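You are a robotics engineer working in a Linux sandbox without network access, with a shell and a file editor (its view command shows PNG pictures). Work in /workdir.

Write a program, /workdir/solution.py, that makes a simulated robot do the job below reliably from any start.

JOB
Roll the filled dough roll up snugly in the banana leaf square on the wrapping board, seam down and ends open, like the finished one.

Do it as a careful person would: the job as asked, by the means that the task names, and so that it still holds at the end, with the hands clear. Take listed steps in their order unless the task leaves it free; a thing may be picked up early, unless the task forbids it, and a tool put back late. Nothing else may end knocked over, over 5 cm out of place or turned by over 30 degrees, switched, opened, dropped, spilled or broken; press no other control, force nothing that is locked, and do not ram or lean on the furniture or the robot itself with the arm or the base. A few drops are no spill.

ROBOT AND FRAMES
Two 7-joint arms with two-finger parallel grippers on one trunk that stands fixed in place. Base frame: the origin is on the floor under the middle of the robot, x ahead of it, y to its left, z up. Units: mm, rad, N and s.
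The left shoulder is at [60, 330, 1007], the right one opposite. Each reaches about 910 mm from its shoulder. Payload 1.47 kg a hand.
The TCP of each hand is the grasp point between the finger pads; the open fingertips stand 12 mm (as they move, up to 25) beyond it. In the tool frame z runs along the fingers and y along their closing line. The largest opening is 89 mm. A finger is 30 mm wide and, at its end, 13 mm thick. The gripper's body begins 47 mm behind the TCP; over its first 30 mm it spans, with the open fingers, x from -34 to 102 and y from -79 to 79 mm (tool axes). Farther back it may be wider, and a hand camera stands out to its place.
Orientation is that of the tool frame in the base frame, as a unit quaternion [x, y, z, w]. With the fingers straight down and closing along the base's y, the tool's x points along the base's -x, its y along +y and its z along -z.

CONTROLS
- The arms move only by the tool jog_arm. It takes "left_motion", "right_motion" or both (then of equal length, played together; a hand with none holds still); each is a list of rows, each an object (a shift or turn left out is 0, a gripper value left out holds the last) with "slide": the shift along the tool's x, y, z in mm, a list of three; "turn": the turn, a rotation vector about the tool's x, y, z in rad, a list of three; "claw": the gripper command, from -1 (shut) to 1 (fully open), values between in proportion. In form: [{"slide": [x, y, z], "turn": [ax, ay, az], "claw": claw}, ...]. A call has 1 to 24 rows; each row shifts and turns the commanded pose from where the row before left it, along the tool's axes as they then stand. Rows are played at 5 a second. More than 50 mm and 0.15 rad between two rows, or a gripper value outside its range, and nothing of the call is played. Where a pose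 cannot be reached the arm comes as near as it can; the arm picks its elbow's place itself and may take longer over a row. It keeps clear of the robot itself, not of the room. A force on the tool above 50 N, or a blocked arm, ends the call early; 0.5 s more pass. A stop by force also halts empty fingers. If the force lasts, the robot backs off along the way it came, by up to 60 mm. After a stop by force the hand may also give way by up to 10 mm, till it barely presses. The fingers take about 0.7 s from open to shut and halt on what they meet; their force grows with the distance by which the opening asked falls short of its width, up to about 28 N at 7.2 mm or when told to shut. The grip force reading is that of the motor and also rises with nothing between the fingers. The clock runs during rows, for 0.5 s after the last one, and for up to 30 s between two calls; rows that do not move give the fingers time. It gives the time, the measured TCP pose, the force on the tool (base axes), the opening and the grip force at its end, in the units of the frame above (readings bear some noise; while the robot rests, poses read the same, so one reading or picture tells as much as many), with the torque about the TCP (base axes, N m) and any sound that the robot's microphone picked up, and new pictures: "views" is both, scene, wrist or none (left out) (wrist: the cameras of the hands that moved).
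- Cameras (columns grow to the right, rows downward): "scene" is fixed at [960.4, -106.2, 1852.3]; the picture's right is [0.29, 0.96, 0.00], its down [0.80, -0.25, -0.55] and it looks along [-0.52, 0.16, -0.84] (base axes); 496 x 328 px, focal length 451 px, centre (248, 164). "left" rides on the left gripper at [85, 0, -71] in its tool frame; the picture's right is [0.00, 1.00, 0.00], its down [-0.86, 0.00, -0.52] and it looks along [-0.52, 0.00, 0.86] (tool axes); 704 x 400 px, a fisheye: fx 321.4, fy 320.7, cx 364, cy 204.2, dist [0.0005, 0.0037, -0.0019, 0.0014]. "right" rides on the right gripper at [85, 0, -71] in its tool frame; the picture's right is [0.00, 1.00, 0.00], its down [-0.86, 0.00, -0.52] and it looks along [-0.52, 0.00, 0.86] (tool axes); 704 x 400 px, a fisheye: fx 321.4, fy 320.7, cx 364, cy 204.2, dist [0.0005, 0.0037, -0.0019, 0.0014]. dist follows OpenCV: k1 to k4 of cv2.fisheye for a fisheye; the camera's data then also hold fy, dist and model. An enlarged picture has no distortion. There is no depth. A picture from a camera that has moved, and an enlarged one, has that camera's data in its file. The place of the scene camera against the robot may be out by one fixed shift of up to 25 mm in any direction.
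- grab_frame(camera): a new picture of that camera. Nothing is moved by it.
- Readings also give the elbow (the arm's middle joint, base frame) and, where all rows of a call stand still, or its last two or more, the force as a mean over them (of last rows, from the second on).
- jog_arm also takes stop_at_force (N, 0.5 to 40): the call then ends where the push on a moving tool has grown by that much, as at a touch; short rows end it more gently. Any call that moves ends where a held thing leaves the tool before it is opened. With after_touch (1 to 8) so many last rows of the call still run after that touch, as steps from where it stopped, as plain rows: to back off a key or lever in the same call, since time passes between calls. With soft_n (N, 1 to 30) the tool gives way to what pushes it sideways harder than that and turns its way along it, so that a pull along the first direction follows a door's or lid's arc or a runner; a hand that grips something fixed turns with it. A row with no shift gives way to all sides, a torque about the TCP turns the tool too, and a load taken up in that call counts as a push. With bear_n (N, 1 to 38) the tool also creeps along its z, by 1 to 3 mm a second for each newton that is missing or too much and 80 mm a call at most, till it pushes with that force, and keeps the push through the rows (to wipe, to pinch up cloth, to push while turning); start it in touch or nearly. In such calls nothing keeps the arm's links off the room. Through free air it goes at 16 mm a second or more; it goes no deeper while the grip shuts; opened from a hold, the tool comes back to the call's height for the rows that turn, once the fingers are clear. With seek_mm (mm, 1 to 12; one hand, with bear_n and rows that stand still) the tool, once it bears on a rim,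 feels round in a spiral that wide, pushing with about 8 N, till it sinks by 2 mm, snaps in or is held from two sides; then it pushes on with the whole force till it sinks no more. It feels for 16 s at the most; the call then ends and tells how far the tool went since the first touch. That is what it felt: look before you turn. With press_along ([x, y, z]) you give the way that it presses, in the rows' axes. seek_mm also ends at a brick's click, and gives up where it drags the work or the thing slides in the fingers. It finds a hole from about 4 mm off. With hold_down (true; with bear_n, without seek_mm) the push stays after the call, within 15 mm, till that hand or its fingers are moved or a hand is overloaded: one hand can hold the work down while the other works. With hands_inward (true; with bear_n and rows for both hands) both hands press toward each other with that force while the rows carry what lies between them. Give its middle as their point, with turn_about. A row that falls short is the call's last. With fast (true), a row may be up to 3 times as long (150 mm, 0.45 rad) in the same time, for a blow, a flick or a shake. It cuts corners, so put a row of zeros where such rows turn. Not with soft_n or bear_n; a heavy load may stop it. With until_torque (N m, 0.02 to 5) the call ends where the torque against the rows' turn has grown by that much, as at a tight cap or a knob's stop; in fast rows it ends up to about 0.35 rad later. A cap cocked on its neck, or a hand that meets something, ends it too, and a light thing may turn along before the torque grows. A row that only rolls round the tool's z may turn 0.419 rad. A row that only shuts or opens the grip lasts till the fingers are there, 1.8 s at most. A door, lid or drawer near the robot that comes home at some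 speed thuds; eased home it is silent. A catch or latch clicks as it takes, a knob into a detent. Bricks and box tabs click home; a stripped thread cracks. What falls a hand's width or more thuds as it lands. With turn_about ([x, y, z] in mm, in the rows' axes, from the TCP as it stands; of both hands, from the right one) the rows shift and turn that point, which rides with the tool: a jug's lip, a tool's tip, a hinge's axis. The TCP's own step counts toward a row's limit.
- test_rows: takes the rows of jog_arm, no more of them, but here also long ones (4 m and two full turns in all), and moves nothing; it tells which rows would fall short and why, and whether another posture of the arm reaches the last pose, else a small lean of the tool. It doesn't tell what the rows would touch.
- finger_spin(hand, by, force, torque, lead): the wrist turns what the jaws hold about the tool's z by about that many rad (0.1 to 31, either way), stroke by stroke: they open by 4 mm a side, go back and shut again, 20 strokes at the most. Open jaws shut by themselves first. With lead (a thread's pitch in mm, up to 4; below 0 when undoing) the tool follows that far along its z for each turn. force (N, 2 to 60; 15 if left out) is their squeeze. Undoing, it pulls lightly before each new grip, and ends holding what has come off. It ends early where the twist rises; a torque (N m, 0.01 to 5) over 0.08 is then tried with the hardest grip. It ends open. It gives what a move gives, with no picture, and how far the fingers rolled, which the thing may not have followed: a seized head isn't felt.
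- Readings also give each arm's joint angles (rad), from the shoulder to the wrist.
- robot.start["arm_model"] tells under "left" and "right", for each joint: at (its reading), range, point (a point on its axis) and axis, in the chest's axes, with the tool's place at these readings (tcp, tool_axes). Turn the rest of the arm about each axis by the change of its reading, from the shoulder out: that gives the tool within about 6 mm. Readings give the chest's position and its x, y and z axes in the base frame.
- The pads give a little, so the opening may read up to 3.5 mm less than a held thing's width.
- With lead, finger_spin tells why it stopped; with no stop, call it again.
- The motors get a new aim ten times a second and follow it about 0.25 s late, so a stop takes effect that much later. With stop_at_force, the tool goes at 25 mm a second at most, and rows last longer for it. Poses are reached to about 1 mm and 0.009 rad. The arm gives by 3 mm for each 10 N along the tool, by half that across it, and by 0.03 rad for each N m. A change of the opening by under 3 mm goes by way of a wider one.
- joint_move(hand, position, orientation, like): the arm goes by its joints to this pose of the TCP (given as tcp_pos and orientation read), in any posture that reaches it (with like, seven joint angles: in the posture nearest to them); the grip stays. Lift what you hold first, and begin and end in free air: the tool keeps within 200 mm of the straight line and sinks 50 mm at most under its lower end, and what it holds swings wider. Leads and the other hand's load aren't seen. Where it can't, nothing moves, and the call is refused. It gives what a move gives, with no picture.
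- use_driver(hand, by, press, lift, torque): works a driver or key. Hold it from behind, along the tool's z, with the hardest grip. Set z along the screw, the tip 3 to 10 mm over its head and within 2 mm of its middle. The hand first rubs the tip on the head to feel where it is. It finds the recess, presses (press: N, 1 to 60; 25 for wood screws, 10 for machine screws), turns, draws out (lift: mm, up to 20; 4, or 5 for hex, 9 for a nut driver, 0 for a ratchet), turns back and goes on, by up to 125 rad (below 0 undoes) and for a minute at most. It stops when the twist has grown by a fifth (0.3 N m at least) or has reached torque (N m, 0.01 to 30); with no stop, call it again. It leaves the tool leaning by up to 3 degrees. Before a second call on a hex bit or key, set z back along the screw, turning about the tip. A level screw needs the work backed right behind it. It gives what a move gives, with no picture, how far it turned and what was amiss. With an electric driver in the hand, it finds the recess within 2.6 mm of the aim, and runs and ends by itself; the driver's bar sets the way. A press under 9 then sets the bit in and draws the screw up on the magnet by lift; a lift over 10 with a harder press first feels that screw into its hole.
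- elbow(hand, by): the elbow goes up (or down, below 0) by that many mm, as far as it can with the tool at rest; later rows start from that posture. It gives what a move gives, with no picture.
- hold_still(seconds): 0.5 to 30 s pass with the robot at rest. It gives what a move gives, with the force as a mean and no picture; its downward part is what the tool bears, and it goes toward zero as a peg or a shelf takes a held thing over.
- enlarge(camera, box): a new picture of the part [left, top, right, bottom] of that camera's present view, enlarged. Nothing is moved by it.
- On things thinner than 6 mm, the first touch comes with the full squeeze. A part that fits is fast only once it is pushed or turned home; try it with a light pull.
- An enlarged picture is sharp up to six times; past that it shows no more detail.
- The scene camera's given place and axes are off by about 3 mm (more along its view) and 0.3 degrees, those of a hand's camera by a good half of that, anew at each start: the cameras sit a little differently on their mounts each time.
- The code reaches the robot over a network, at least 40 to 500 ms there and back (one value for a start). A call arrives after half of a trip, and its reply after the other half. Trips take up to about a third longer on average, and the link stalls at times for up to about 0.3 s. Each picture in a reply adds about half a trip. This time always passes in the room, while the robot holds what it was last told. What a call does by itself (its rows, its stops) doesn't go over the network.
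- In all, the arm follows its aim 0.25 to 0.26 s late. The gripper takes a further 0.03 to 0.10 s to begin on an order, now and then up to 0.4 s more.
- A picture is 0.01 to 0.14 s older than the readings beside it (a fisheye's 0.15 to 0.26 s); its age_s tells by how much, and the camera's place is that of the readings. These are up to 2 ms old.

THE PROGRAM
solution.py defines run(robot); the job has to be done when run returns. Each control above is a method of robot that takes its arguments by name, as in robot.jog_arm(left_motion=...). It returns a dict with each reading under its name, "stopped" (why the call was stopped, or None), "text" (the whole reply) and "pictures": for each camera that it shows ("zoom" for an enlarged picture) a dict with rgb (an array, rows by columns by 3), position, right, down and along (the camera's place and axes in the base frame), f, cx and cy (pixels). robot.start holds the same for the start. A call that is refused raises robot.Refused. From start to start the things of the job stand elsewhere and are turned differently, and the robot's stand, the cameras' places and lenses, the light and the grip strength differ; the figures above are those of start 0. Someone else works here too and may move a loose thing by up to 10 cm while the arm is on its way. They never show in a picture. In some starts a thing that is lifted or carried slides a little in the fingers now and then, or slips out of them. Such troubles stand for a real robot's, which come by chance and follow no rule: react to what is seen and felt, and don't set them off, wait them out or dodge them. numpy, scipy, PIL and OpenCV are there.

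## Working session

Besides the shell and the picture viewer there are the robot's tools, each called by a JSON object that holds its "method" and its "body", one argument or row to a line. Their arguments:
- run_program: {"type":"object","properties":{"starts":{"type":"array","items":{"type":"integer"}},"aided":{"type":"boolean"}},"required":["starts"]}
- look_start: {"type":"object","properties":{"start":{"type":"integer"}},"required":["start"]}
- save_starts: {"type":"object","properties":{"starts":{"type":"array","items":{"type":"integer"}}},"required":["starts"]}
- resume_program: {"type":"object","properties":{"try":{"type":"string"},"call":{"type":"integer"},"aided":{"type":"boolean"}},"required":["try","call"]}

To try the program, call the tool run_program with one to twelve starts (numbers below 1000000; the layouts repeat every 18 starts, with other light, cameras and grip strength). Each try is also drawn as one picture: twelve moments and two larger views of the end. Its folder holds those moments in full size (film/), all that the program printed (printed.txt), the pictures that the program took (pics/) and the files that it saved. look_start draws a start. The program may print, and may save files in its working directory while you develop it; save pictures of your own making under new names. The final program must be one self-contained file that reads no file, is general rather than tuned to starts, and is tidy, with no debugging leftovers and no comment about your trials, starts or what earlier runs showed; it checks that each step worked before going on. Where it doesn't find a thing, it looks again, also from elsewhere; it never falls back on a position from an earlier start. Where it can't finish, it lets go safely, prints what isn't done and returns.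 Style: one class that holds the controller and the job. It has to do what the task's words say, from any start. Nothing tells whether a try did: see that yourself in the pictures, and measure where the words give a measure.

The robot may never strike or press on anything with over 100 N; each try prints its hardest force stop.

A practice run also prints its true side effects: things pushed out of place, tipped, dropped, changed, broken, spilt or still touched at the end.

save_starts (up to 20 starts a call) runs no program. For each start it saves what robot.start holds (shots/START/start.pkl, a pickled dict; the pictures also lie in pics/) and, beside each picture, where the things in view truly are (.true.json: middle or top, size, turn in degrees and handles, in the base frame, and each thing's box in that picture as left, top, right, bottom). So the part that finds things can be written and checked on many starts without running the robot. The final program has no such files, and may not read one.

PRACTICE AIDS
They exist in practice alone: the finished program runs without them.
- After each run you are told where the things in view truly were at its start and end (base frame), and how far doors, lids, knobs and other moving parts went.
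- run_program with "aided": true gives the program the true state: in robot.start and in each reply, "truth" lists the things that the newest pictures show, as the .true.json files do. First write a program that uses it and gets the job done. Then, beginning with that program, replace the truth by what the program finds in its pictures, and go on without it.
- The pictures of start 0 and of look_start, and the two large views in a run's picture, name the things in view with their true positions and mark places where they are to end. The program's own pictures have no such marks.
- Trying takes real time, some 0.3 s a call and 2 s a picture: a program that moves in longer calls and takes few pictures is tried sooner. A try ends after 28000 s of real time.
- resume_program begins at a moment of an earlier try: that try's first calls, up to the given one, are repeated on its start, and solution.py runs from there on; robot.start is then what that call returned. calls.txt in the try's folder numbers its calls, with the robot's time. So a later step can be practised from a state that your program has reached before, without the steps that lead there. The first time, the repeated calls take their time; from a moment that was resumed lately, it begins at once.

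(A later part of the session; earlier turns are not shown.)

{"method": "run_program", "body": {
  "starts": [9,3,8,13,12,4,5,44,6,7,11,15],
  "aided": true
}}

```text
start 9: the program ran to its end; ended at 509 s after 293 calls; force stops 0; side effects: none; picture: runs/074_start9/film.png
truly, at the start (base frame, mm): banana leaf square middle [615.0, -148.0, 818.0]; filled dough roll middle [461.0, 132.0, 813.0], turned 16.0 degrees; blue saucer middle [468.0, 86.0, 808.0], turned 129.0 degrees; starch tub lid middle [693.0, 57.0, 897.0], turned 135.0 degrees; steel mixing bowl middle [615.0, 262.0, 845.0], turned 135.0 degrees; wrapping board middle [617.0, -146.0, 809.0], turned -47.0 degrees; starch tub middle [693.0, 57.0, 850.0], turned 135.0 degrees; bean tub lid middle [788.0, 173.0, 897.0], turned 135.0 degrees; bean tub middle [788.0, 173.0, 850.0], turned 135.0 degrees; soup spoon middle [760.0, 350.0, 809.0], turned 139.0 degrees
truly, at the end (base frame, mm): banana leaf square middle [586.0, -175.0, 830.0]; filled dough roll middle [587.0, -179.0, 827.0], turned -45.0 degrees; wrapping board middle [617.0, -146.0, 809.0], turned -47.0 degrees; blue saucer middle [468.0, 86.0, 808.0], turned 129.0 degrees; starch tub lid middle [693.0, 57.0, 897.0], turned 135.0 degrees; starch tub middle [693.0, 57.0, 850.0], turned 135.0 degrees; finished leaf roll middle [781.0, -343.0, 815.0], turned -53.0 degrees; white saucer middle [781.0, -343.0, 808.0], turned 135.0 degrees; steel mixing bowl middle [615.0, 262.0, 845.0], turned 135.0 degrees; bean tub lid middle [788.0, 173.0, 897.0], turned 135.0 degrees; bean tub middle [788.0, 173.0, 850.0], turned 135.0 degrees
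variant {'ESC': 1}
cal [-0.5  0.4  0. ]
nudged
long 90.3 dv 7
overh t196 c 72.5 (-23 -50 -2) (84 -59 11) (-13 65 0) (90 56 6) top 31 D [72.  -1.1  9. ] y0 t2
A flap has sprung back; folding both again.
long 89.2 dv 8
stand  t247 (-21 -51 -5) (87 -59 23) (-14 64 -3) (93 56 16) top 48 D [72.  -1.1  9. ] y1 t2
long 89.1 dv 6
overh t264 c 71.6 (-21 -51 -5) (83 -58 12) (-14 64 -3) (90 56 4) top 30 D [72.  -1.1  9. ] y1 t3
let (43 -56 15) (97 -61 13) (54 58 19) (106 53 10) top 23 D [72.  -1.1  9. ] y1 t2
   w 25.8 15.8
grip   t314 (61 -59 5) (106 -52 0) (48 55 10) (102 63 1) top 30 D [72.8 -3.2  9. ] y1 t13
   lifted True 25.8 16.1
hang (-60 -59 6) (-22 -52 -14) (-74 55 10) (-26 63 -11) top 25 D [-48.9  -3.3   4. ] y1 t13
roll t356 30..77 (30 -58 19) (73 -58 20) (28 55 13) (78 57 18) top 29 D [51.5 -2.5  9. ] y2 t2
The free end has sprung out; turning it under again.
   w 26.2 17.3
grip   t390 (34 -60 7) (64 -61 4) (22 52 9) (68 59 5) top 32 D [52.2 -3.2  9. ] y1 t1
   lifted True 26.2 17.4
hang (-63 -60 0) (-36 -61 0) (-74 53 4) (-30 58 2) top 27 D [-46.8  -3.9   5. ] y1 t2
roll t432 29..77 (34 -60 6) (79 -55 13) (25 54 15) (73 60 5) top 31 D [53.  -3.9  9. ] y0 t3
The free end has sprung out; turning it under again.
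   w 26.3 16.8
grip   t465 (39 -62 9) (84 -52 0) (21 49 4) (72 62 0) top 30 D [52.3 -4.6  9. ] y1 t9
   lifted True 26.3 16.0
hang (-62 -62 5) (-35 -63 -4) (-80 49 -1) (-33 61 1) top 26 D [-49.6  -5.4   5. ] y1 t9
roll t507 26..81 (37 -62 9) (84 -52 14) (21 52 11) (68 62 3) top 32 D [51.6 -5.3  9. ] y2 t9
The free end has sprung out; turning it under again.
fail   t507 (37 -62 9) (84 -52 14) (21 52 11) (68 62 3) top 32 D [51.6 -5.3  9. ] y2 t9
SETBACK the free end does not stay under the roll

start 3: the program ran to its end; ended at 490 s after 261 calls; force stops 0; side effects: none; picture: runs/074_start3/film.png
truly, at the start (base frame, mm): banana leaf square middle [662.0, -61.0, 818.0]; filled dough roll middle [514.0, 119.0, 813.0], turned 112.0 degrees; blue saucer middle [489.0, 130.0, 808.0], turned 115.0 degrees; wrapping board middle [664.0, -59.0, 809.0], turned -44.0 degrees; starch tub lid middle [728.0, 163.0, 897.0], turned 135.0 degrees
truly, at the end (base frame, mm): banana leaf square middle [639.0, -92.0, 831.0]; filled dough roll middle [637.0, -95.0, 827.0], turned -44.0 degrees; wrapping board middle [664.0, -59.0, 809.0], turned -44.0 degrees; blue saucer middle [489.0, 130.0, 808.0], turned 115.0 degrees; finished leaf roll middle [817.0, -237.0, 815.0], turned -53.0 degrees; white saucer middle [817.0, -237.0, 808.0], turned 135.0 degrees; starch tub lid middle [728.0, 163.0, 897.0], turned 135.0 degrees; starch tub middle [728.0, 163.0, 850.0], turned 135.0 degrees; steel mixing bowl middle [651.0, 368.0, 845.0], turned 135.0 degrees; bean tub lid middle [824.0, 279.0, 897.0], turned 135.0 degrees; bean tub middle [824.0, 279.0, 850.0], turned 135.0 degrees
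variant {'ESC': 1}
cal [ 0.5 -1.  -0. ]
long 89.6 dv 7
overh t151 c 71.7 (-23 -51 -2) (84 -59 10) (-13 65 0) (90 54 7) top 30 D [71.8 -0.6  9. ] y0 t3
A flap has sprung back; folding both again.
long 89.2 dv 7
stand  t203 (-22 -50 -6) (86 -60 28) (-13 64 -2) (92 55 11) top 49 D [71.8 -0.6  9. ] y0 t3
long 89.3 dv 7
overh t221 c 71.7 (-22 -50 -6) (84 -59 10) (-13 64 -2) (89 55 7) top 30 D [71.8 -0.6  9. ] y0 t3
let (42 -56 9) (99 -58 14) (49 59 16) (101 57 13) top 21 D [71.8 -0.6  9. ] y0 t3
   w 23.4 8.4
grip   t285 (61 -58 8) (108 -49 0) (48 56 19) (99 66 2) top 32 D [75.3 -1.3 10. ] y-1 t28
   lifted False 23.4 8.4
The roll is not well in the hand; gripping it again.
   w 26.4 17.5
grip   t292 (59 -60 13) (100 -48 7) (47 54 8) (103 60 0) top 35 D [71.7 -3.4 11. ] y0 t8
   lifted True 26.4 17.3
hang (-59 -63 16) (-20 -53 -2) (-71 52 16) (-19 59 -1) top 37 D [-47.1  -5.5  14. ] y0 t7
roll t335 28..74 (35 -59 17) (66 -62 2) (25 53 19) (76 62 12) top 30 D [50.5 -3.   9. ] y0 t1
The free end has sprung out; turning it under again.
   w 26.1 16.2
grip   t369 (40 -61 6) (67 -62 1) (29 54 13) (81 59 0) top 30 D [51.2 -3.7  9. ] y0 t2
   lifted True 26.1 16.5
hang (-59 -63 5) (-33 -64 -1) (-70 51 17) (-23 57 -3) top 28 D [-47.8  -6.2   8. ] y0 t2
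roll t411 31..76 (38 -59 17) (77 -54 6) (28 53 19) (79 60 6) top 29 D [52.6 -3.8  9. ] y0 t1
The free end has sprung out; turning it under again.
   w 26.3 15.8
grip   t446 (41 -61 7) (77 -52 6) (29 54 9) (83 59 0) top 30 D [51.2 -3.7  8. ] y1 t3
   lifted True 26.3 15.8
hang (-59 -60 3) (-33 -61 -4) (-70 56 12) (-20 61 -6) top 26 D [-47.8  -2.    5. ] y0 t5
roll t488 31..77 (38 -59 17) (81 -53 13) (30 55 19) (73 60 1) top 29 D [51.9 -3.   9. ] y0 t5
The free end has sprung out; turning it under again.
fail   t488 (38 -59 17) (81 -53 13) (30 55 19) (73 60 1) top 29 D [51.9 -3.   9. ] y0 t5
SETBACK the free end does not stay under the roll

start 8: the program ran to its end; ended at 457 s after 210 calls; force stops 0; side effects: none; picture: runs/074_start8/film.png
truly, at the start (base frame, mm): banana leaf square middle [445.0, -141.0, 818.0]; filled dough roll middle [481.0, 163.0, 813.0], turned -176.0 degrees; wrapping board middle [448.0, -142.0, 809.0], turned -94.0 degrees; blue saucer middle [494.0, 120.0, 808.0], turned 111.0 degrees; finished leaf roll middle [410.0, -395.0, 815.0], turned -98.0 degrees; white saucer middle [410.0, -395.0, 808.0], turned 90.0 degrees; starch tub lid middle [630.0, -50.0, 897.0], turned 90.0 degrees; starch tub middle [630.0, -50.0, 850.0], turned 90.0 degrees
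truly, at the end (base frame, mm): banana leaf square middle [403.0, -142.0, 830.0]; filled dough roll middle [402.0, -142.0, 827.0], turned 85.0 degrees; blue saucer middle [494.0, 120.0, 808.0], turned 111.0 degrees; wrapping board middle [448.0, -142.0, 809.0], turned -94.0 degrees; starch tub lid middle [641.0, -56.0, 897.0], turned 90.0 degrees; starch tub middle [641.0, -56.0, 850.0], turned 90.0 degrees; finished leaf roll middle [410.0, -395.0, 815.0], turned -98.0 degrees; white saucer middle [410.0, -395.0, 808.0], turned 90.0 degrees; steel mixing bowl middle [720.0, 150.0, 845.0], turned 90.0 degrees; bean tub lid middle [780.0, -35.0, 897.0], turned 90.0 degrees; bean tub middle [780.0, -35.0, 850.0], turned 90.0 degrees
variant {'SHORT_FLAP': 61.0}
cal [-0.9  0.6 -0. ]
nudged
long 85.5 dv -4
overh t194 c 64.8 (-19 -61 -2) (80 -59 11) (-22 53 -2) (78 56 10) top 31 D [64.9 -2.1  9. ] y2 t4
let (42 -61 11) (96 -60 13) (40 54 16) (95 54 11) top 19 D [65.  -3.1  9. ] y2 t3
   w 25.4 16.7
grip   t259 (52 -60 10) (105 -57 2) (43 54 12) (102 55 0) top 24 D [66.9 -2.  10. ] y-1 t22
   hold? False 21.5 5.9 None t 263.4
   lifted False 21.5 5.9
The roll is not well in the hand; gripping it again.
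   w 26.4 17.1
grip   t271 (53 -61 7) (101 -55 7) (39 52 13) (96 55 0) top 31 D [65.  -3.1 10. ] y1 t10
   lifted True 26.4 16.6
hang (-60 -61 3) (-24 -58 -8) (-71 53 8) (-23 54 -11) top 27 D [-48.2  -3.5   5. ] y0 t11
   touch [37. -6.  9.]
roll t321 32..75 (36 -61 11) (78 -60 8) (29 53 15) (73 55 12) top 28 D [52. -4.  9.] y0 t1
The free end has sprung out; turning it under again.
   w 26.0 17.2
grip   t362 (38 -64 6) (85 -58 0) (25 49 13) (72 54 5) top 28 D [52.1 -5.   9. ] y0 t10
   lifted True 26.0 17.2
hang (-60 -63 0) (-20 -59 -11) (-73 50 7) (-31 55 -2) top 22 D [-48.1  -5.5   3. ] y0 t10
roll t409 28..71 (36 -63 12) (75 -60 9) (24 50 13) (70 54 9) top 28 D [51.1 -5.   9. ] y-1 t4
roll t453 28..73 (36 -63 11) (77 -59 10) (25 50 14) (70 54 9) top 26 D [51.1 -5.   9. ] y-1 t4
The roll lies closed on the board, seam down.

start 13: the program ran to its end; ended at 343 s after 166 calls; force stops 0; side effects: none; picture: runs/074_start13/film.png
truly, at the start (base frame, mm): banana leaf square middle [607.0, -158.0, 818.0]; filled dough roll middle [445.0, 24.0, 813.0], turned 174.0 degrees; blue saucer middle [440.0, 69.0, 808.0], turned 112.0 degrees; starch tub lid middle [693.0, 57.0, 897.0], turned 135.0 degrees; steel mixing bowl middle [615.0, 262.0, 845.0], turned 135.0 degrees; starch tub middle [693.0, 57.0, 850.0], turned 135.0 degrees; wrapping board middle [609.0, -156.0, 809.0], turned -51.0 degrees
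truly, at the end (base frame, mm): banana leaf square middle [579.0, -186.0, 830.0]; filled dough roll middle [576.0, -187.0, 827.0], turned 129.0 degrees; blue saucer middle [440.0, 69.0, 808.0], turned 112.0 degrees; wrapping board middle [609.0, -156.0, 809.0], turned -51.0 degrees; starch tub lid middle [693.0, 57.0, 897.0], turned 135.0 degrees; starch tub middle [693.0, 57.0, 850.0], turned 135.0 degrees; finished leaf roll middle [781.0, -343.0, 815.0], turned -53.0 degrees; white saucer middle [781.0, -343.0, 808.0], turned 135.0 degrees; steel mixing bowl middle [615.0, 262.0, 845.0], turned 135.0 degrees; bean tub lid middle [788.0, 173.0, 897.0], turned 135.0 degrees; bean tub middle [788.0, 173.0, 850.0], turned 135.0 degrees
variant {'SHORT_FLAP': 61.0}
cal [-0.6  0.2  0. ]
nudged
long 84.9 dv -3
overh t180 c 66.0 (-19 -60 -1) (81 -60 4) (-19 55 -1) (82 55 8) top 29 D [66.3 -1.5  9. ] y-1 t3
let (41 -60 8) (91 -60 14) (38 55 7) (90 55 14) top 20 D [66.3 -1.5  9. ] y-1 t3
   w 21.7 3.1
grip   t246 (55 -60 14) (102 -59 7) (49 54 6) (104 56 7) top 28 D [73.5 -2.2  9. ] y-2 t13
   hold? False 21.7 3.1 None t 246.5
   lifted False 21.7 3.1
The roll is not well in the hand; gripping it again.
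   w 27.4 11.8
grip   t253 (50 -59 10) (95 -57 1) (43 54 5) (92 57 0) top 25 D [64.1 -1.   9. ] y-1 t11
   lifted True 26.5 9.3
hang (-60 -61 13) (-15 -56 -5) (-66 53 6) (-23 57 -4) top 26 D [-47.4  -2.2  12. ] y0 t10
roll t297 34..70 (40 -61 9) (72 -60 2) (33 54 12) (67 57 14) top 27 D [52.1 -1.6  9. ] y0 t4
roll t340 34..70 (39 -61 8) (72 -60 2) (32 53 12) (67 56 15) top 26 D [50.7 -1.8  9. ] y0 t2
The roll lies closed on the board, seam down.

start 12: the program ran to its end; ended at 472 s after 224 calls; force stops 0; side effects: none; picture: runs/074_start12/film.png
truly, at the start (base frame, mm): banana leaf square middle [590.0, -64.0, 818.0]; filled dough roll middle [419.0, 151.0, 813.0], turned -136.0 degrees; steel mixing bowl middle [580.0, 368.0, 845.0], turned 135.0 degrees; starch tub lid middle [658.0, 163.0, 897.0], turned 135.0 degrees; starch tub middle [658.0, 163.0, 850.0], turned 135.0 degrees; blue saucer middle [388.0, 143.0, 808.0], turned 127.0 degrees; bean tub lid middle [753.0, 279.0, 897.0], turned 135.0 degrees; bean tub middle [753.0, 279.0, 850.0], turned 135.0 degrees; soup spoon middle [725.0, 456.0, 809.0], turned 139.0 degrees; wrapping board middle [592.0, -61.0, 809.0], turned -43.0 degrees
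truly, at the end (base frame, mm): banana leaf square middle [562.0, -92.0, 829.0]; filled dough roll middle [562.0, -93.0, 828.0], turned 138.0 degrees; blue saucer middle [388.0, 143.0, 808.0], turned 127.0 degrees; wrapping board middle [592.0, -62.0, 809.0], turned -43.0 degrees; starch tub lid middle [658.0, 163.0, 897.0], turned 135.0 degrees; starch tub middle [658.0, 163.0, 850.0], turned 135.0 degrees; finished leaf roll middle [746.0, -237.0, 815.0], turned -53.0 degrees; white saucer middle [746.0, -237.0, 808.0], turned 135.0 degrees; steel mixing bowl middle [580.0, 368.0, 845.0], turned 135.0 degrees; bean tub lid middle [753.0, 279.0, 897.0], turned 135.0 degrees; bean tub middle [753.0, 279.0, 850.0], turned 135.0 degrees
variant {'SHORT_FLAP': 61.0}
cal [-3.2  1.4  0. ]
long 88.7 dv 1
overh t137 c 67.1 (-23 -56 -2) (78 -61 10) (-20 58 -1) (81 55 10) top 31 D [65.3 -1.5  9. ] y0 t9
let (38 -59 13) (92 -58 16) (38 57 6) (90 57 14) top 21 D [65.3 -1.5  9. ] y0 t8
   w 22.7 4.2
grip   t211 (59 -59 7) (108 -54 7) (45 52 22) (98 60 4) top 27 D [76.7  1.   9. ] y5 t11
   hold? False 22.7 4.2 None t 211.9
   lifted False 22.7 4.2
The roll is not well in the hand; gripping it again.
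   w 25.6 12.6
grip   t219 (52 -58 13) (92 -53 1) (37 53 5) (96 59 0) top 27 D [64.7  2.1 12. ] y0 t25
   lifted True 25.6 12.2
hang (-61 -58 15) (-23 -54 -1) (-74 52 5) (-20 59 -4) top 27 D [-48.5   1.4  12. ] y-1 t25
roll t263 30..82 (39 -59 13) (86 -53 4) (26 54 9) (76 60 6) top 29 D [51.3  0.4 11. ] y0 t24
The free end has sprung out; turning it under again.
   w 26.4 14.5
grip   t298 (42 -58 15) (89 -50 12) (27 54 10) (84 62 0) top 25 D [51.9 -0.4  9. ] y0 t10
   lifted True 26.4 14.0
hang (-57 -59 12) (-11 -51 -2) (-73 52 1) (-24 61 -11) top 22 D [-47.1  -1.5   5. ] y0 t11
   touch [ -2. -23.  11.]
   touch [ 44. -22.  10.]
roll t347 25..82 (40 -59 8) (89 -43 6) (21 53 11) (61 62 10) top 25 D [51.9 -0.4  9. ] y3 t3
The free end has sprung out; turning it under again.
   w 26.7 14.0
grip   t381 (43 -58 9) (87 -43 5) (20 52 7) (61 63 9) top 25 D [51.3  0.4 10. ] y2 t7
   lifted True 26.7 13.7
hang (-58 -57 3) (-14 -42 -4) (-79 53 1) (-39 64 3) top 20 D [-48.5   1.4   5. ] y2 t7
   touch [11. -6. 10.]
roll t427 26..67 (40 -57 8) (69 -57 7) (21 53 8) (65 64 5) top 25 D [52.  1. 10.] y1 t3
roll t469 26..68 (40 -58 9) (69 -57 7) (21 53 8) (65 64 5) top 25 D [52.  1. 10.] y1 t3
The roll lies closed on the board, seam down.

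start 4: the program ran to its end; ended at 319 s after 166 calls; force stops 0; side effects: none; picture: runs/074_start4/film.png
truly, at the start (base frame, mm): banana leaf square middle [636.0, -62.0, 818.0]; filled dough roll middle [520.0, 202.0, 808.0], turned 119.0 degrees; blue saucer middle [449.0, 140.0, 808.0], turned 139.0 degrees; wrapping board middle [638.0, -59.0, 809.0], turned -44.0 degrees; starch tub lid middle [728.0, 163.0, 897.0], turned 135.0 degrees; steel mixing bowl middle [651.0, 368.0, 845.0], turned 135.0 degrees
truly, at the end (base frame, mm): banana leaf square middle [619.0, -102.0, 830.0]; filled dough roll middle [617.0, -101.0, 827.0], turned 135.0 degrees; blue saucer middle [449.0, 140.0, 808.0], turned 139.0 degrees; wrapping board middle [639.0, -58.0, 809.0], turned -44.0 degrees; starch tub lid middle [728.0, 163.0, 897.0], turned 135.0 degrees; starch tub middle [728.0, 163.0, 850.0], turned 135.0 degrees; finished leaf roll middle [817.0, -237.0, 815.0], turned -53.0 degrees; white saucer middle [817.0, -237.0, 808.0], turned 135.0 degrees; steel mixing bowl middle [651.0, 368.0, 845.0], turned 135.0 degrees; bean tub lid middle [824.0, 279.0, 897.0], turned 135.0 degrees; bean tub middle [824.0, 279.0, 850.0], turned 135.0 degrees
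variant {'SHORT_FLAP': 61.0}
cal [1.1 1.5 0. ]
hold [0. 0. 0.] 68.0
long 84.2 dv -3
overh t174 c 63.4 (-21 -60 -2) (77 -60 5) (-21 55 -2) (81 56 7) top 30 D [64.5 -0.1  9. ] y-2 t0
let (38 -61 8) (89 -63 14) (40 55 13) (94 53 13) top 19 D [64.5 -0.1  9. ] y-2 t1
   w 26.4 17.2
grip   t227 (54 -62 12) (105 -57 1) (44 53 5) (101 54 0) top 21 D [64.5 -0.1  9. ] y-1 t12
   lifted True 26.4 16.6
hang (-58 -62 8) (-12 -59 -12) (-66 52 -1) (-21 55 -14) top 16 D [-46.6  -0.7   4. ] y0 t13
   touch [-1. -7. 11.]
   touch [ 1. -7. 12.]
roll t274 33..71 (34 -59 8) (74 -60 11) (31 53 6) (69 55 10) top 23 D [52.4 -0.6 10. ] y-1 t2
roll t316 33..70 (34 -59 7) (74 -60 11) (31 53 6) (69 55 10) top 23 D [52.4 -0.6  9. ] y-1 t2
The roll lies closed on the board, seam down.

start 5: the program ran to its end; ended at 356 s after 166 calls; force stops 0; side effects: none; picture: runs/074_start5/film.png
truly, at the start (base frame, mm): banana leaf square middle [652.0, -128.0, 818.0]; filled dough roll middle [389.0, -14.0, 808.0], turned -65.0 degrees; blue saucer middle [470.0, 39.0, 808.0], turned 135.0 degrees; starch tub lid middle [728.0, 92.0, 897.0], turned 135.0 degrees; steel mixing bowl middle [651.0, 297.0, 845.0], turned 135.0 degrees; starch tub middle [728.0, 92.0, 850.0], turned 135.0 degrees
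truly, at the end (base frame, mm): banana leaf square middle [634.0, -162.0, 828.0]; filled dough roll middle [631.0, -166.0, 827.0], turned -37.0 degrees; blue saucer middle [470.0, 39.0, 808.0], turned 135.0 degrees; wrapping board middle [654.0, -125.0, 809.0], turned -38.0 degrees; starch tub lid middle [728.0, 92.0, 897.0], turned 135.0 degrees; starch tub middle [728.0, 92.0, 850.0], turned 135.0 degrees; finished leaf roll middle [817.0, -308.0, 815.0], turned -53.0 degrees; white saucer middle [817.0, -308.0, 808.0], turned 135.0 degrees; steel mixing bowl middle [651.0, 297.0, 845.0], turned 135.0 degrees; bean tub lid middle [824.0, 209.0, 897.0], turned 135.0 degrees; bean tub middle [824.0, 209.0, 850.0], turned 135.0 degrees
variant {'SHORT_FLAP': 61.0}
cal [ 0.3 -0.3 -0. ]
hold [0. 0. 0.] 68.0
long 90.2 dv -5
overh t204 c 68.0 (-22 -62 -3) (81 -62 8) (-23 53 -3) (85 54 9) top 35 D [68.2 -4.   9. ] y1 t4
let (46 -63 11) (105 -63 14) (45 53 13) (105 52 11) top 20 D [68.2 -4.   9. ] y1 t3
   w 26.0 16.4
grip   t263 (55 -63 6) (113 -59 0) (51 52 11) (113 54 0) top 24 D [68.9 -4.8  9. ] y0 t15
   lifted True 26.0 16.2
hang (-61 -63 1) (-8 -61 -12) (-65 52 6) (-6 53 -12) top 20 D [-48.   -5.3   5. ] y0 t16
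roll t309 37..72 (36 -64 6) (74 -60 4) (33 51 8) (73 54 9) top 23 D [50.3 -5.5  9. ] y1 t6
roll t352 37..72 (36 -64 6) (74 -60 4) (33 51 8) (73 54 9) top 23 D [50.3 -5.5  9. ] y1 t6
The roll lies closed on the board, seam down.

start 44: the program ran to its end; ended at 423 s after 212 calls; force stops 0; side effects: none; picture: runs/074_start44/film.png
truly, at the start (base frame, mm): banana leaf square middle [445.0, -142.0, 818.0]; filled dough roll middle [481.0, 163.0, 813.0], turned -176.0 degrees; blue saucer middle [494.0, 120.0, 808.0], turned 111.0 degrees; starch tub lid middle [630.0, -50.0, 897.0], turned 90.0 degrees; wrapping board middle [448.0, -142.0, 809.0], turned -94.0 degrees; starch tub middle [630.0, -50.0, 850.0], turned 90.0 degrees; finished leaf roll middle [410.0, -395.0, 815.0], turned -98.0 degrees; white saucer middle [410.0, -395.0, 808.0], turned 90.0 degrees; steel mixing bowl middle [720.0, 150.0, 845.0], turned 90.0 degrees; bean tub lid middle [780.0, -35.0, 897.0], turned 90.0 degrees
truly, at the end (base frame, mm): banana leaf square middle [405.0, -138.0, 829.0]; filled dough roll middle [403.0, -140.0, 828.0], turned 86.0 degrees; blue saucer middle [494.0, 120.0, 808.0], turned 111.0 degrees; wrapping board middle [457.0, -142.0, 809.0], turned -93.0 degrees; starch tub lid middle [630.0, -50.0, 897.0], turned 90.0 degrees; starch tub middle [630.0, -50.0, 850.0], turned 90.0 degrees; finished leaf roll middle [410.0, -395.0, 815.0], turned -98.0 degrees; white saucer middle [410.0, -395.0, 808.0], turned 90.0 degrees; steel mixing bowl middle [720.0, 150.0, 845.0], turned 90.0 degrees; bean tub lid middle [780.0, -35.0, 897.0], turned 90.0 degrees; bean tub middle [780.0, -35.0, 850.0], turned 90.0 degrees
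variant {}
cal [ 0.5 -0.1  0. ]
nudged
long 91.1 dv 4
overh t176 c 71.8 (-22 -53 -2) (84 -59 10) (-16 62 -1) (88 56 5) top 29 D [71.3 -1.6  9. ] y0 t1
let (46 -57 9) (102 -59 10) (52 58 10) (106 56 11) top 21 D [74.3 -1.3  9. ] y0 t2
   w 23.8 5.7
grip   t239 (60 -56 8) (118 -50 6) (46 54 17) (104 64 1) top 24 D [77.1  1.9  9. ] y6 t12
   lifted False 23.8 5.7
The roll is not well in the hand; gripping it again.
   w 26.6 15.6
grip   t246 (57 -60 11) (102 -56 0) (45 53 7) (102 58 0) top 27 D [69.3 -1.7 10. ] y0 t19
   lifted True 26.6 14.5
hang (-57 -58 10) (-16 -55 -6) (-71 54 12) (-20 59 -11) top 27 D [-47.   -0.7  10. ] y0 t19
roll t292 30..81 (40 -59 7) (83 -54 7) (26 55 18) (77 61 0) top 27 D [51.2 -0.9  9. ] y-1 t10
The free end has sprung out; turning it under again.
   w 26.3 16.2
grip   t327 (40 -60 8) (91 -50 4) (26 53 21) (82 64 0) top 23 D [52.3 -1.9  9. ] y-1 t13
   lifted True 26.3 13.9
hang (-59 -58 5) (-13 -47 -13) (-75 55 16) (-22 66 -6) top 21 D [-48.1   0.3   6. ] y-1 t14
   touch [  1. -23.  11.]
   touch [  6. -22.  11.]
   touch [  9. -22.  13.]
roll t378 31..69 (40 -59 11) (69 -58 5) (28 55 12) (69 63 5) top 26 D [52.3 -1.9 10. ] y0 t6
roll t420 31..69 (40 -59 11) (69 -58 5) (28 55 12) (69 63 4) top 25 D [51.3 -1.9 10. ] y0 t5
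The roll lies closed on the board, seam down.

start 6: the program ran to its end; ended at 330 s after 168 calls; force stops 0; side effects: none; picture: runs/074_start6/film.png
truly, at the start (base frame, mm): banana leaf square middle [628.0, -74.0, 818.0]; filled dough roll middle [356.0, 176.0, 808.0], turned -162.0 degrees; blue saucer middle [435.0, 74.0, 808.0], turned 135.0 degrees; wrapping board middle [630.0, -72.0, 809.0], turned -47.0 degrees; starch tub lid middle [693.0, 127.0, 897.0], turned 135.0 degrees; steel mixing bowl middle [615.0, 332.0, 845.0], turned 135.0 degrees; starch tub middle [693.0, 127.0, 850.0], turned 135.0 degrees; finished leaf roll middle [781.0, -272.0, 815.0], turned -53.0 degrees; white saucer middle [781.0, -272.0, 808.0], turned 135.0 degrees
truly, at the end (base frame, mm): banana leaf square middle [596.0, -99.0, 829.0]; filled dough roll middle [596.0, -101.0, 827.0], turned 132.0 degrees; blue saucer middle [435.0, 74.0, 808.0], turned 135.0 degrees; wrapping board middle [630.0, -72.0, 809.0], turned -47.0 degrees; starch tub lid middle [693.0, 127.0, 897.0], turned 135.0 degrees; starch tub middle [693.0, 127.0, 850.0], turned 135.0 degrees; finished leaf roll middle [781.0, -272.0, 815.0], turned -53.0 degrees; white saucer middle [781.0, -272.0, 808.0], turned 135.0 degrees; steel mixing bowl middle [615.0, 332.0, 845.0], turned 135.0 degrees; bean tub lid middle [788.0, 244.0, 897.0], turned 135.0 degrees; bean tub middle [788.0, 244.0, 850.0], turned 135.0 degrees
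variant {}
cal [-1.2  0.3 -0. ]
   STOP t47 stopped in row 9 (right hand): the held thing left the tool; the comma move carry
   hold? False 22.0 0.1 stopped in row 9 (right hand): the held thing left the tool; t 47.4
   hold? False 22.0 0.1 stopped in row 9 (right hand): the held thing left the tool; t 47.4
The dough is not in the hand; looking for it again.
nudged
long 90.0 dv 6
overh t184 c 71.2 (-22 -51 -2) (84 -57 11) (-16 64 -1) (88 58 5) top 29 D [71.3  0.3  9. ] y-1 t2
let (43 -54 9) (100 -57 9) (48 60 6) (105 58 10) top 19 D [71.3  0.3  9. ] y-1 t3
   w 21.9 2.7
grip   t238 (65 -58 17) (116 -52 7) (52 58 13) (113 61 8) top 26 D [79.8  0.6  9. ] y3 t11
   hold? False 21.9 2.7 None t 238.6
   lifted False 21.9 2.7
The roll is not well in the hand; gripping it again.
   w 27.0 18.7
grip   t245 (54 -56 9) (101 -55 3) (50 58 10) (105 58 2) top 27 D [69.2 -0.5 10. ] y-1 t11
   lifted True 27.0 18.4
hang (-63 -57 11) (-19 -55 -6) (-64 58 12) (-16 60 -4) top 28 D [-47.6   0.5  13. ] y-1 t10
roll t286 36..67 (39 -59 15) (68 -57 10) (33 58 15) (68 60 5) top 26 D [51.5 -0.4  9. ] y-1 t1
roll t328 36..67 (39 -59 15) (68 -57 10) (33 58 15) (68 60 5) top 26 D [51.5 -0.4  9. ] y-1 t1
The roll lies closed on the board, seam down.

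start 7: the program ran to its end; ended at 299 s after 171 calls; force stops 0; side effects: none; picture: runs/074_start7/film.png
truly, at the start (base frame, mm): banana leaf square middle [615.0, -92.0, 818.0]; filled dough roll middle [498.0, 108.0, 813.0], turned 114.0 degrees; blue saucer middle [455.0, 86.0, 808.0], turned 137.0 degrees; starch tub lid middle [693.0, 127.0, 897.0], turned 135.0 degrees; steel mixing bowl middle [615.0, 332.0, 845.0], turned 135.0 degrees; wrapping board middle [617.0, -90.0, 809.0], turned -42.0 degrees; starch tub middle [693.0, 127.0, 850.0], turned 135.0 degrees; bean tub lid middle [788.0, 244.0, 897.0], turned 135.0 degrees; bean tub middle [788.0, 244.0, 850.0], turned 135.0 degrees
truly, at the end (base frame, mm): banana leaf square middle [590.0, -124.0, 829.0]; filled dough roll middle [590.0, -125.0, 827.0], turned -42.0 degrees; blue saucer middle [455.0, 86.0, 808.0], turned 137.0 degrees; wrapping board middle [617.0, -90.0, 809.0], turned -42.0 degrees; starch tub lid middle [693.0, 127.0, 897.0], turned 135.0 degrees; starch tub middle [693.0, 127.0, 850.0], turned 135.0 degrees; finished leaf roll middle [781.0, -272.0, 815.0], turned -53.0 degrees; white saucer middle [781.0, -272.0, 808.0], turned 135.0 degrees; steel mixing bowl middle [615.0, 332.0, 845.0], turned 135.0 degrees; bean tub lid middle [788.0, 244.0, 897.0], turned 135.0 degrees; bean tub middle [788.0, 244.0, 850.0], turned 135.0 degrees
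variant {}
cal [-0.4 -0.4  0. ]
nudged
   hold? False 22.1 0.1 None t 75.2
The dough is not in the hand; looking for it again.
   hold? False 22.1 0.0 None t 95.0
The dough is not in the hand; looking for it again.
long 92.4 dv 0
overh t171 c 71.1 (-23 -57 -2) (82 -61 12) (-19 58 -1) (86 54 9) top 33 D [70.9 -2.2  9. ] y1 t9
let (44 -59 11) (102 -60 13) (45 55 10) (105 55 12) top 20 D [71.6 -2.9  9. ] y1 t8
   w 26.9 15.8
grip   t216 (59 -61 9) (112 -57 0) (53 54 9) (111 58 0) top 27 D [72.9 -4.4  9. ] y1 t6
   lifted True 26.4 15.5
hang (-60 -61 4) (-14 -58 -18) (-64 54 4) (-18 58 -18) top 22 D [-47.5  -4.8   4. ] y0 t8
roll t256 36..68 (36 -62 10) (65 -64 9) (34 54 12) (70 56 9) top 27 D [51.7 -4.6  9. ] y0 t2
roll t296 36..68 (35 -61 8) (65 -63 9) (34 54 11) (70 56 9) top 26 D [51.7 -4.6  9. ] y0 t2
The roll lies closed on the board, seam down.

start 11: the program ran to its end; ended at 408 s after 230 calls; force stops 0; side effects: none; picture: runs/074_start11/film.png
truly, at the start (base frame, mm): banana leaf square middle [629.0, -87.0, 818.0]; filled dough roll middle [487.0, 124.0, 813.0], turned -126.0 degrees; blue saucer middle [479.0, 155.0, 808.0], turned 153.0 degrees; starch tub lid middle [693.0, 127.0, 897.0], turned 135.0 degrees; steel mixing bowl middle [615.0, 332.0, 845.0], turned 135.0 degrees; starch tub middle [693.0, 127.0, 850.0], turned 135.0 degrees; bean tub lid middle [788.0, 244.0, 897.0], turned 135.0 degrees; wrapping board middle [631.0, -85.0, 809.0], turned -44.0 degrees; bean tub middle [788.0, 244.0, 850.0], turned 135.0 degrees
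truly, at the end (base frame, mm): banana leaf square middle [602.0, -115.0, 832.0]; filled dough roll middle [599.0, -116.0, 827.0], turned 136.0 degrees; wrapping board middle [631.0, -85.0, 809.0], turned -44.0 degrees; blue saucer middle [479.0, 155.0, 808.0], turned 153.0 degrees; starch tub lid middle [693.0, 127.0, 897.0], turned 135.0 degrees; starch tub middle [693.0, 127.0, 850.0], turned 135.0 degrees; finished leaf roll middle [781.0, -272.0, 815.0], turned -53.0 degrees; white saucer middle [781.0, -272.0, 808.0], turned 135.0 degrees; steel mixing bowl middle [615.0, 332.0, 845.0], turned 135.0 degrees; bean tub lid middle [788.0, 244.0, 897.0], turned 135.0 degrees; bean tub middle [788.0, 244.0, 850.0], turned 135.0 degrees
variant {}
cal [-2.3  0.4  0. ]
   hold? False 21.9 0.0 None t 39.7
The dough is not in the hand; looking for it again.
long 90.7 dv 0
overh t160 c 71.4 (-20 -57 -1) (85 -59 5) (-19 58 -1) (85 56 5) top 30 D [70.8  0.   9. ] y1 t3
let (48 -58 11) (106 -55 7) (46 57 8) (100 60 9) top 19 D [70.8  0.   9. ] y2 t4
   w 22.8 3.0
grip   t216 (65 -58 15) (119 -52 4) (46 51 13) (104 62 3) top 25 D [80.   0.7  9. ] y8 t10
   hold? False 22.8 3.0 None t 216.2
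   lifted False 22.8 3.0
The roll is not well in the hand; gripping it again.
   w 26.5 21.2
grip   t222 (58 -59 12) (102 -52 6) (41 52 14) (95 61 0) top 24 D [68.  0.  9.] y1 t11
   lifted True 26.5 21.2
hang (-58 -61 14) (-14 -54 2) (-75 51 16) (-23 59 -2) top 26 D [-48.   -1.9  11. ] y1 t10
   touch [29. -6.  9.]
roll t264 23..98 (48 -62 14) (95 -38 36) (17 47 18) (63 59 0) top 36 D [51.7 -2.   9. ] y8 t7
The free end has sprung out; turning it under again.
   w 25.8 15.7
grip   t295 (44 -63 12) (84 -49 17) (21 48 19) (74 58 0) top 28 D [51.7 -2.   9. ] y3 t10
   lifted True 25.8 15.9
hang (-56 -63 8) (-14 -50 10) (-79 48 16) (-23 57 -1) top 24 D [-48.   -3.3   6. ] y3 t10
roll t334 28..95 (43 -62 20) (95 -46 27) (24 49 18) (77 58 0) top 29 D [53.1 -2.   9. ] y2 t10
The free end has sprung out; turning it under again.
   w 26.4 18.6
grip   t366 (43 -63 13) (90 -51 5) (25 48 11) (80 57 0) top 26 D [51.7 -3.4  9. ] y1 t5
   lifted True 26.4 18.1
hang (-58 -63 11) (-10 -52 4) (-77 46 13) (-26 57 -8) top 23 D [-48.7  -4.    6. ] y1 t5
roll t406 28..90 (40 -63 17) (82 -52 26) (23 48 19) (71 57 1) top 36 D [51.7 -2.   9. ] y1 t7
The free end has sprung out; turning it under again.
fail   t406 (40 -63 17) (82 -52 26) (23 48 19) (71 57 1) top 36 D [51.7 -2.   9. ] y1 t7
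SETBACK the free end does not stay under the roll

start 15: the program ran to its end; ended at 397 s after 239 calls; force stops 0; side effects: none; picture: runs/074_start15/film.png
truly, at the start (base frame, mm): banana leaf square middle [614.0, -174.0, 818.0]; filled dough roll middle [342.0, 28.0, 808.0], turned 63.0 degrees; starch tub lid middle [693.0, 57.0, 897.0], turned 135.0 degrees; blue saucer middle [435.0, 4.0, 808.0], turned 135.0 degrees; starch tub middle [693.0, 57.0, 850.0], turned 135.0 degrees; steel mixing bowl middle [615.0, 262.0, 845.0], turned 135.0 degrees; wrapping board middle [616.0, -172.0, 809.0], turned -42.0 degrees; bean tub lid middle [788.0, 173.0, 897.0], turned 135.0 degrees
truly, at the end (base frame, mm): banana leaf square middle [588.0, -206.0, 828.0]; filled dough roll middle [588.0, -208.0, 827.0], turned 139.0 degrees; blue saucer middle [435.0, 4.0, 808.0], turned 135.0 degrees; wrapping board middle [617.0, -172.0, 809.0], turned -42.0 degrees; starch tub lid middle [693.0, 57.0, 897.0], turned 135.0 degrees; starch tub middle [693.0, 57.0, 850.0], turned 135.0 degrees; finished leaf roll middle [781.0, -343.0, 815.0], turned -53.0 degrees; white saucer middle [781.0, -343.0, 808.0], turned 135.0 degrees; steel mixing bowl middle [615.0, 262.0, 845.0], turned 135.0 degrees; bean tub lid middle [788.0, 173.0, 897.0], turned 135.0 degrees; bean tub middle [788.0, 173.0, 850.0], turned 135.0 degrees
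variant {}
cal [0.6 1.  0. ]
hold [0. 0. 0.] 68.0
   STOP t77 stopped in row 4 (right hand): the held thing left the tool; the comma move carry
   hold? False 22.2 0.1 stopped in row 4 (right hand): the held thing left the tool; t 77.0
   hold? False 22.2 0.1 stopped in row 4 (right hand): the held thing left the tool; t 77.0
The dough is not in the hand; looking for it again.
   hold? False 22.3 0.1 None t 94.5
The dough is not in the hand; looking for it again.
long 96.5 dv -2
overh t263 c 72.9 (-24 -60 -4) (87 -59 6) (-24 55 -4) (87 55 4) top 31 D [72.7 -2.   9. ] y1 t1
let (49 -60 9) (111 -67 8) (56 55 14) (121 47 2) top 21 D [72.7 -2.   9. ] y1 t1
   w 27.0 12.2
grip   t310 (62 -60 14) (122 -56 0) (51 54 10) (120 59 0) top 26 D [72.6 -3.4  9. ] y1 t11
   lifted True 26.4 12.4
hang (-58 -60 11) (-4 -56 -18) (-67 54 6) (-6 59 -18) top 22 D [-47.1  -3.9   6. ] y1 t11
   touch [14. -6.  9.]
roll t354 33..67 (38 -63 9) (69 -63 8) (29 52 14) (65 56 7) top 26 D [51.3 -5.2  9. ] y1 t7
roll t395 33..67 (38 -62 15) (68 -63 8) (30 52 14) (65 57 6) top 25 D [50.6 -4.5  9. ] y1 t5
The roll lies closed on the board, seam down.
```

```bash
cd /workdir; ls; wc -l src/*; cat build.sh; cat src/a_head.py
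```

```text
__pycache__
all_scene.png
bl.py
build.sh
col.py
col2.py
e1.py
e10.py
e11.py
e12.py
e13.py
e14.py
e15.py
e16.py
e17.py
e18.py
e19.py
e2.py
e20.py
e21.py
e22.py
e23.py
e3.py
e4.py
e5.py
e6.py
e7.py
e8.py
e9.py
exp.sh
fb.py
fl.py
fl2.py
kin.py
kk.py
km.py
ld.py
lf.py
lib.py
m.png
m1.png
mont.py
ov.py
pics
post.py
pp.py
pv.py
reach.py
res.py
runs
rv.py
shots
sk.py
sm.py
sm2.py
solution.py
sq.py
src
st.py
start0
strip.py
t1.py
t2.py
t3.py
tg.py
tw.py
vt1.py
vt2.py
vt3.py
vt4.py
vt5.py
vt6.pkl
vt6.py
vt7.py
vt8.py
xp
  155 src/a2_pictures.py
   83 src/a_head.py
  162 src/b_motion.py
  156 src/c_vision.py
  453 src/d_job.py
    9 src/v_test.py
   79 src/x_aided.py
  103 src/x_dev.py
   34 src/x_exp.py
    6 src/x_res.py
    2 src/x_var.py
 1242 total
#!/bin/bash
cd /workdir; cat src/a_head.py src/a2_pictures.py src/b_motion.py src/c_vision.py src/d_job.py > solution.py
[ -n "$1" ] && cat src/x_dev.py src/x_var.py >> solution.py
[ "$1" = exp -o "$1" = res ] && cat src/x_exp.py >> solution.py
[ "$1" = res ] && cat src/x_res.py >> solution.py
python3 -c "import solution"
"""Rolls the filled dough roll up in the banana leaf square, seam down and ends open.

The work is described in the board's frame: u runs from the board's near edge away from
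the robot, v along that edge to the left, z up from the board's top.

1. The dough is laid across the leaf, and the leaf is slid till it overhangs the near edge.
2. The short flap is scooped up and held against the dough, and both are turned half round.
3. The short flap is laid over the dough; the left hand keeps it down.
4. The long flap is scooped up, rolled over the short one and drawn tight.
5. The roll is lifted a little and set down on the free end, which its weight then holds.
"""
import cv2
import numpy as np
from scipy import ndimage, optimize
from scipy.spatial.transform import Rotation

UP = np.array([0.0, 0.0, 1.0])
COUNTER_Z, SAUCER_Z, RIM_Z, BOARD_Z = 800.0, 804.5, 815.0, 818.0
BOARD_SIZE = (190.0, 260.0)
LEAF_SIZE = (150.0, 115.0)
LEAF_RIM = 1.2         # the leaf's brown rim, which lies outside its green
DOUGH_SIZE = (26.0, 72.0)
DOUGH_MIDDLE = 8.5     # height of the dough's middle over what it lies on
SHORT_FLAP = 57.0      # leaf between its near edge and the middle of the dough
OVERHANG = 20.0        # leaf beyond the board's edge, for a finger to get under
SEAM_U = 53.0          # where the finished roll is set down
ASIDE = -8.0           # the right hand works this far off the middle, to leave the left room
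GRIPS_ASIDE = (-6.0, -22.0, -6.0)   # the same for each grip on the roll, if one won't do
GRIP = 22.0            # the opening that holds the dough without crushing it
END_GRIP = 68.0        # the same for a hold by its ends
NEAR, MIDDLE, FAR = -1, 0, 1
OUT_OF_REACH = "out of reach"
ROOM_TINT = np.array([1.09, 1.02, 0.89])   # the mean colour that pictures are balanced to
AHEAD = np.array([550.0, 0.0, BOARD_Z])
RIGHT_SHOULDER = np.array([60.0, -330.0, 1007.0])
ARM_REACH = 750.0
LOOKOUTS = ((450, -100, 1100), (400, 120, 1100), (480, -300, 1100))
LEFT_REST = np.array([330.0, 520.0, 1150.0])
LEFT_WAYS = ((130, 100), (170, 140), (220, 200), (280, 160), (150, 220))
HOVER_WAYS = ((0, 190), (70, 190), (140, 190), (140, 260))
WRIST_WAYS = ((-35, 0, 90), (-35, 0, 130), (-35, -60, 130), (-70, -60, 130), (0, -100, 170))
LEFT_POSTURE = (0.2, 0.2, 0.25, 2.5, -0.5, -0.7, -1.4)
RIGHT_POSTURE = (0.5, 0.0, 0.0, 1.9, 0.0, 1.4, -1.5)
WRIST_OVER = (1.0, -0.3, 0.0, 2.9, 1.6, -0.9, 0.9)


class Setback(Exception):
    """A step did not come out as it should."""


def unit(vector):
    return np.asarray(vector, float) / np.linalg.norm(vector)


def heading(angle):
    return np.array([np.cos(angle), np.sin(angle), 0.0])


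def wrap(angle, period=2 * np.pi):
    return (angle + period / 2) % period - period / 2


def nearest(angle, to):
    """Of the two headings of a line, the one nearer to the heading `to`."""
    return to + wrap(angle - to, np.pi)


def at_height(point, z):
    return np.array([point[0], point[1], z])


def tool_axes(along, closing):
    """Orientation with the fingers pointing `along` and closing on the line `closing`."""
    z = unit(along)
    y = unit(closing - z * (closing @ z))
    return np.column_stack([np.cross(y, z), y, z])


def tip_reach(width):
    """How far the fingertips stand beyond the TCP at this opening."""
    return np.sqrt(55.0 ** 2 - (width / 2 - 9.0) ** 2) - 29.0
```

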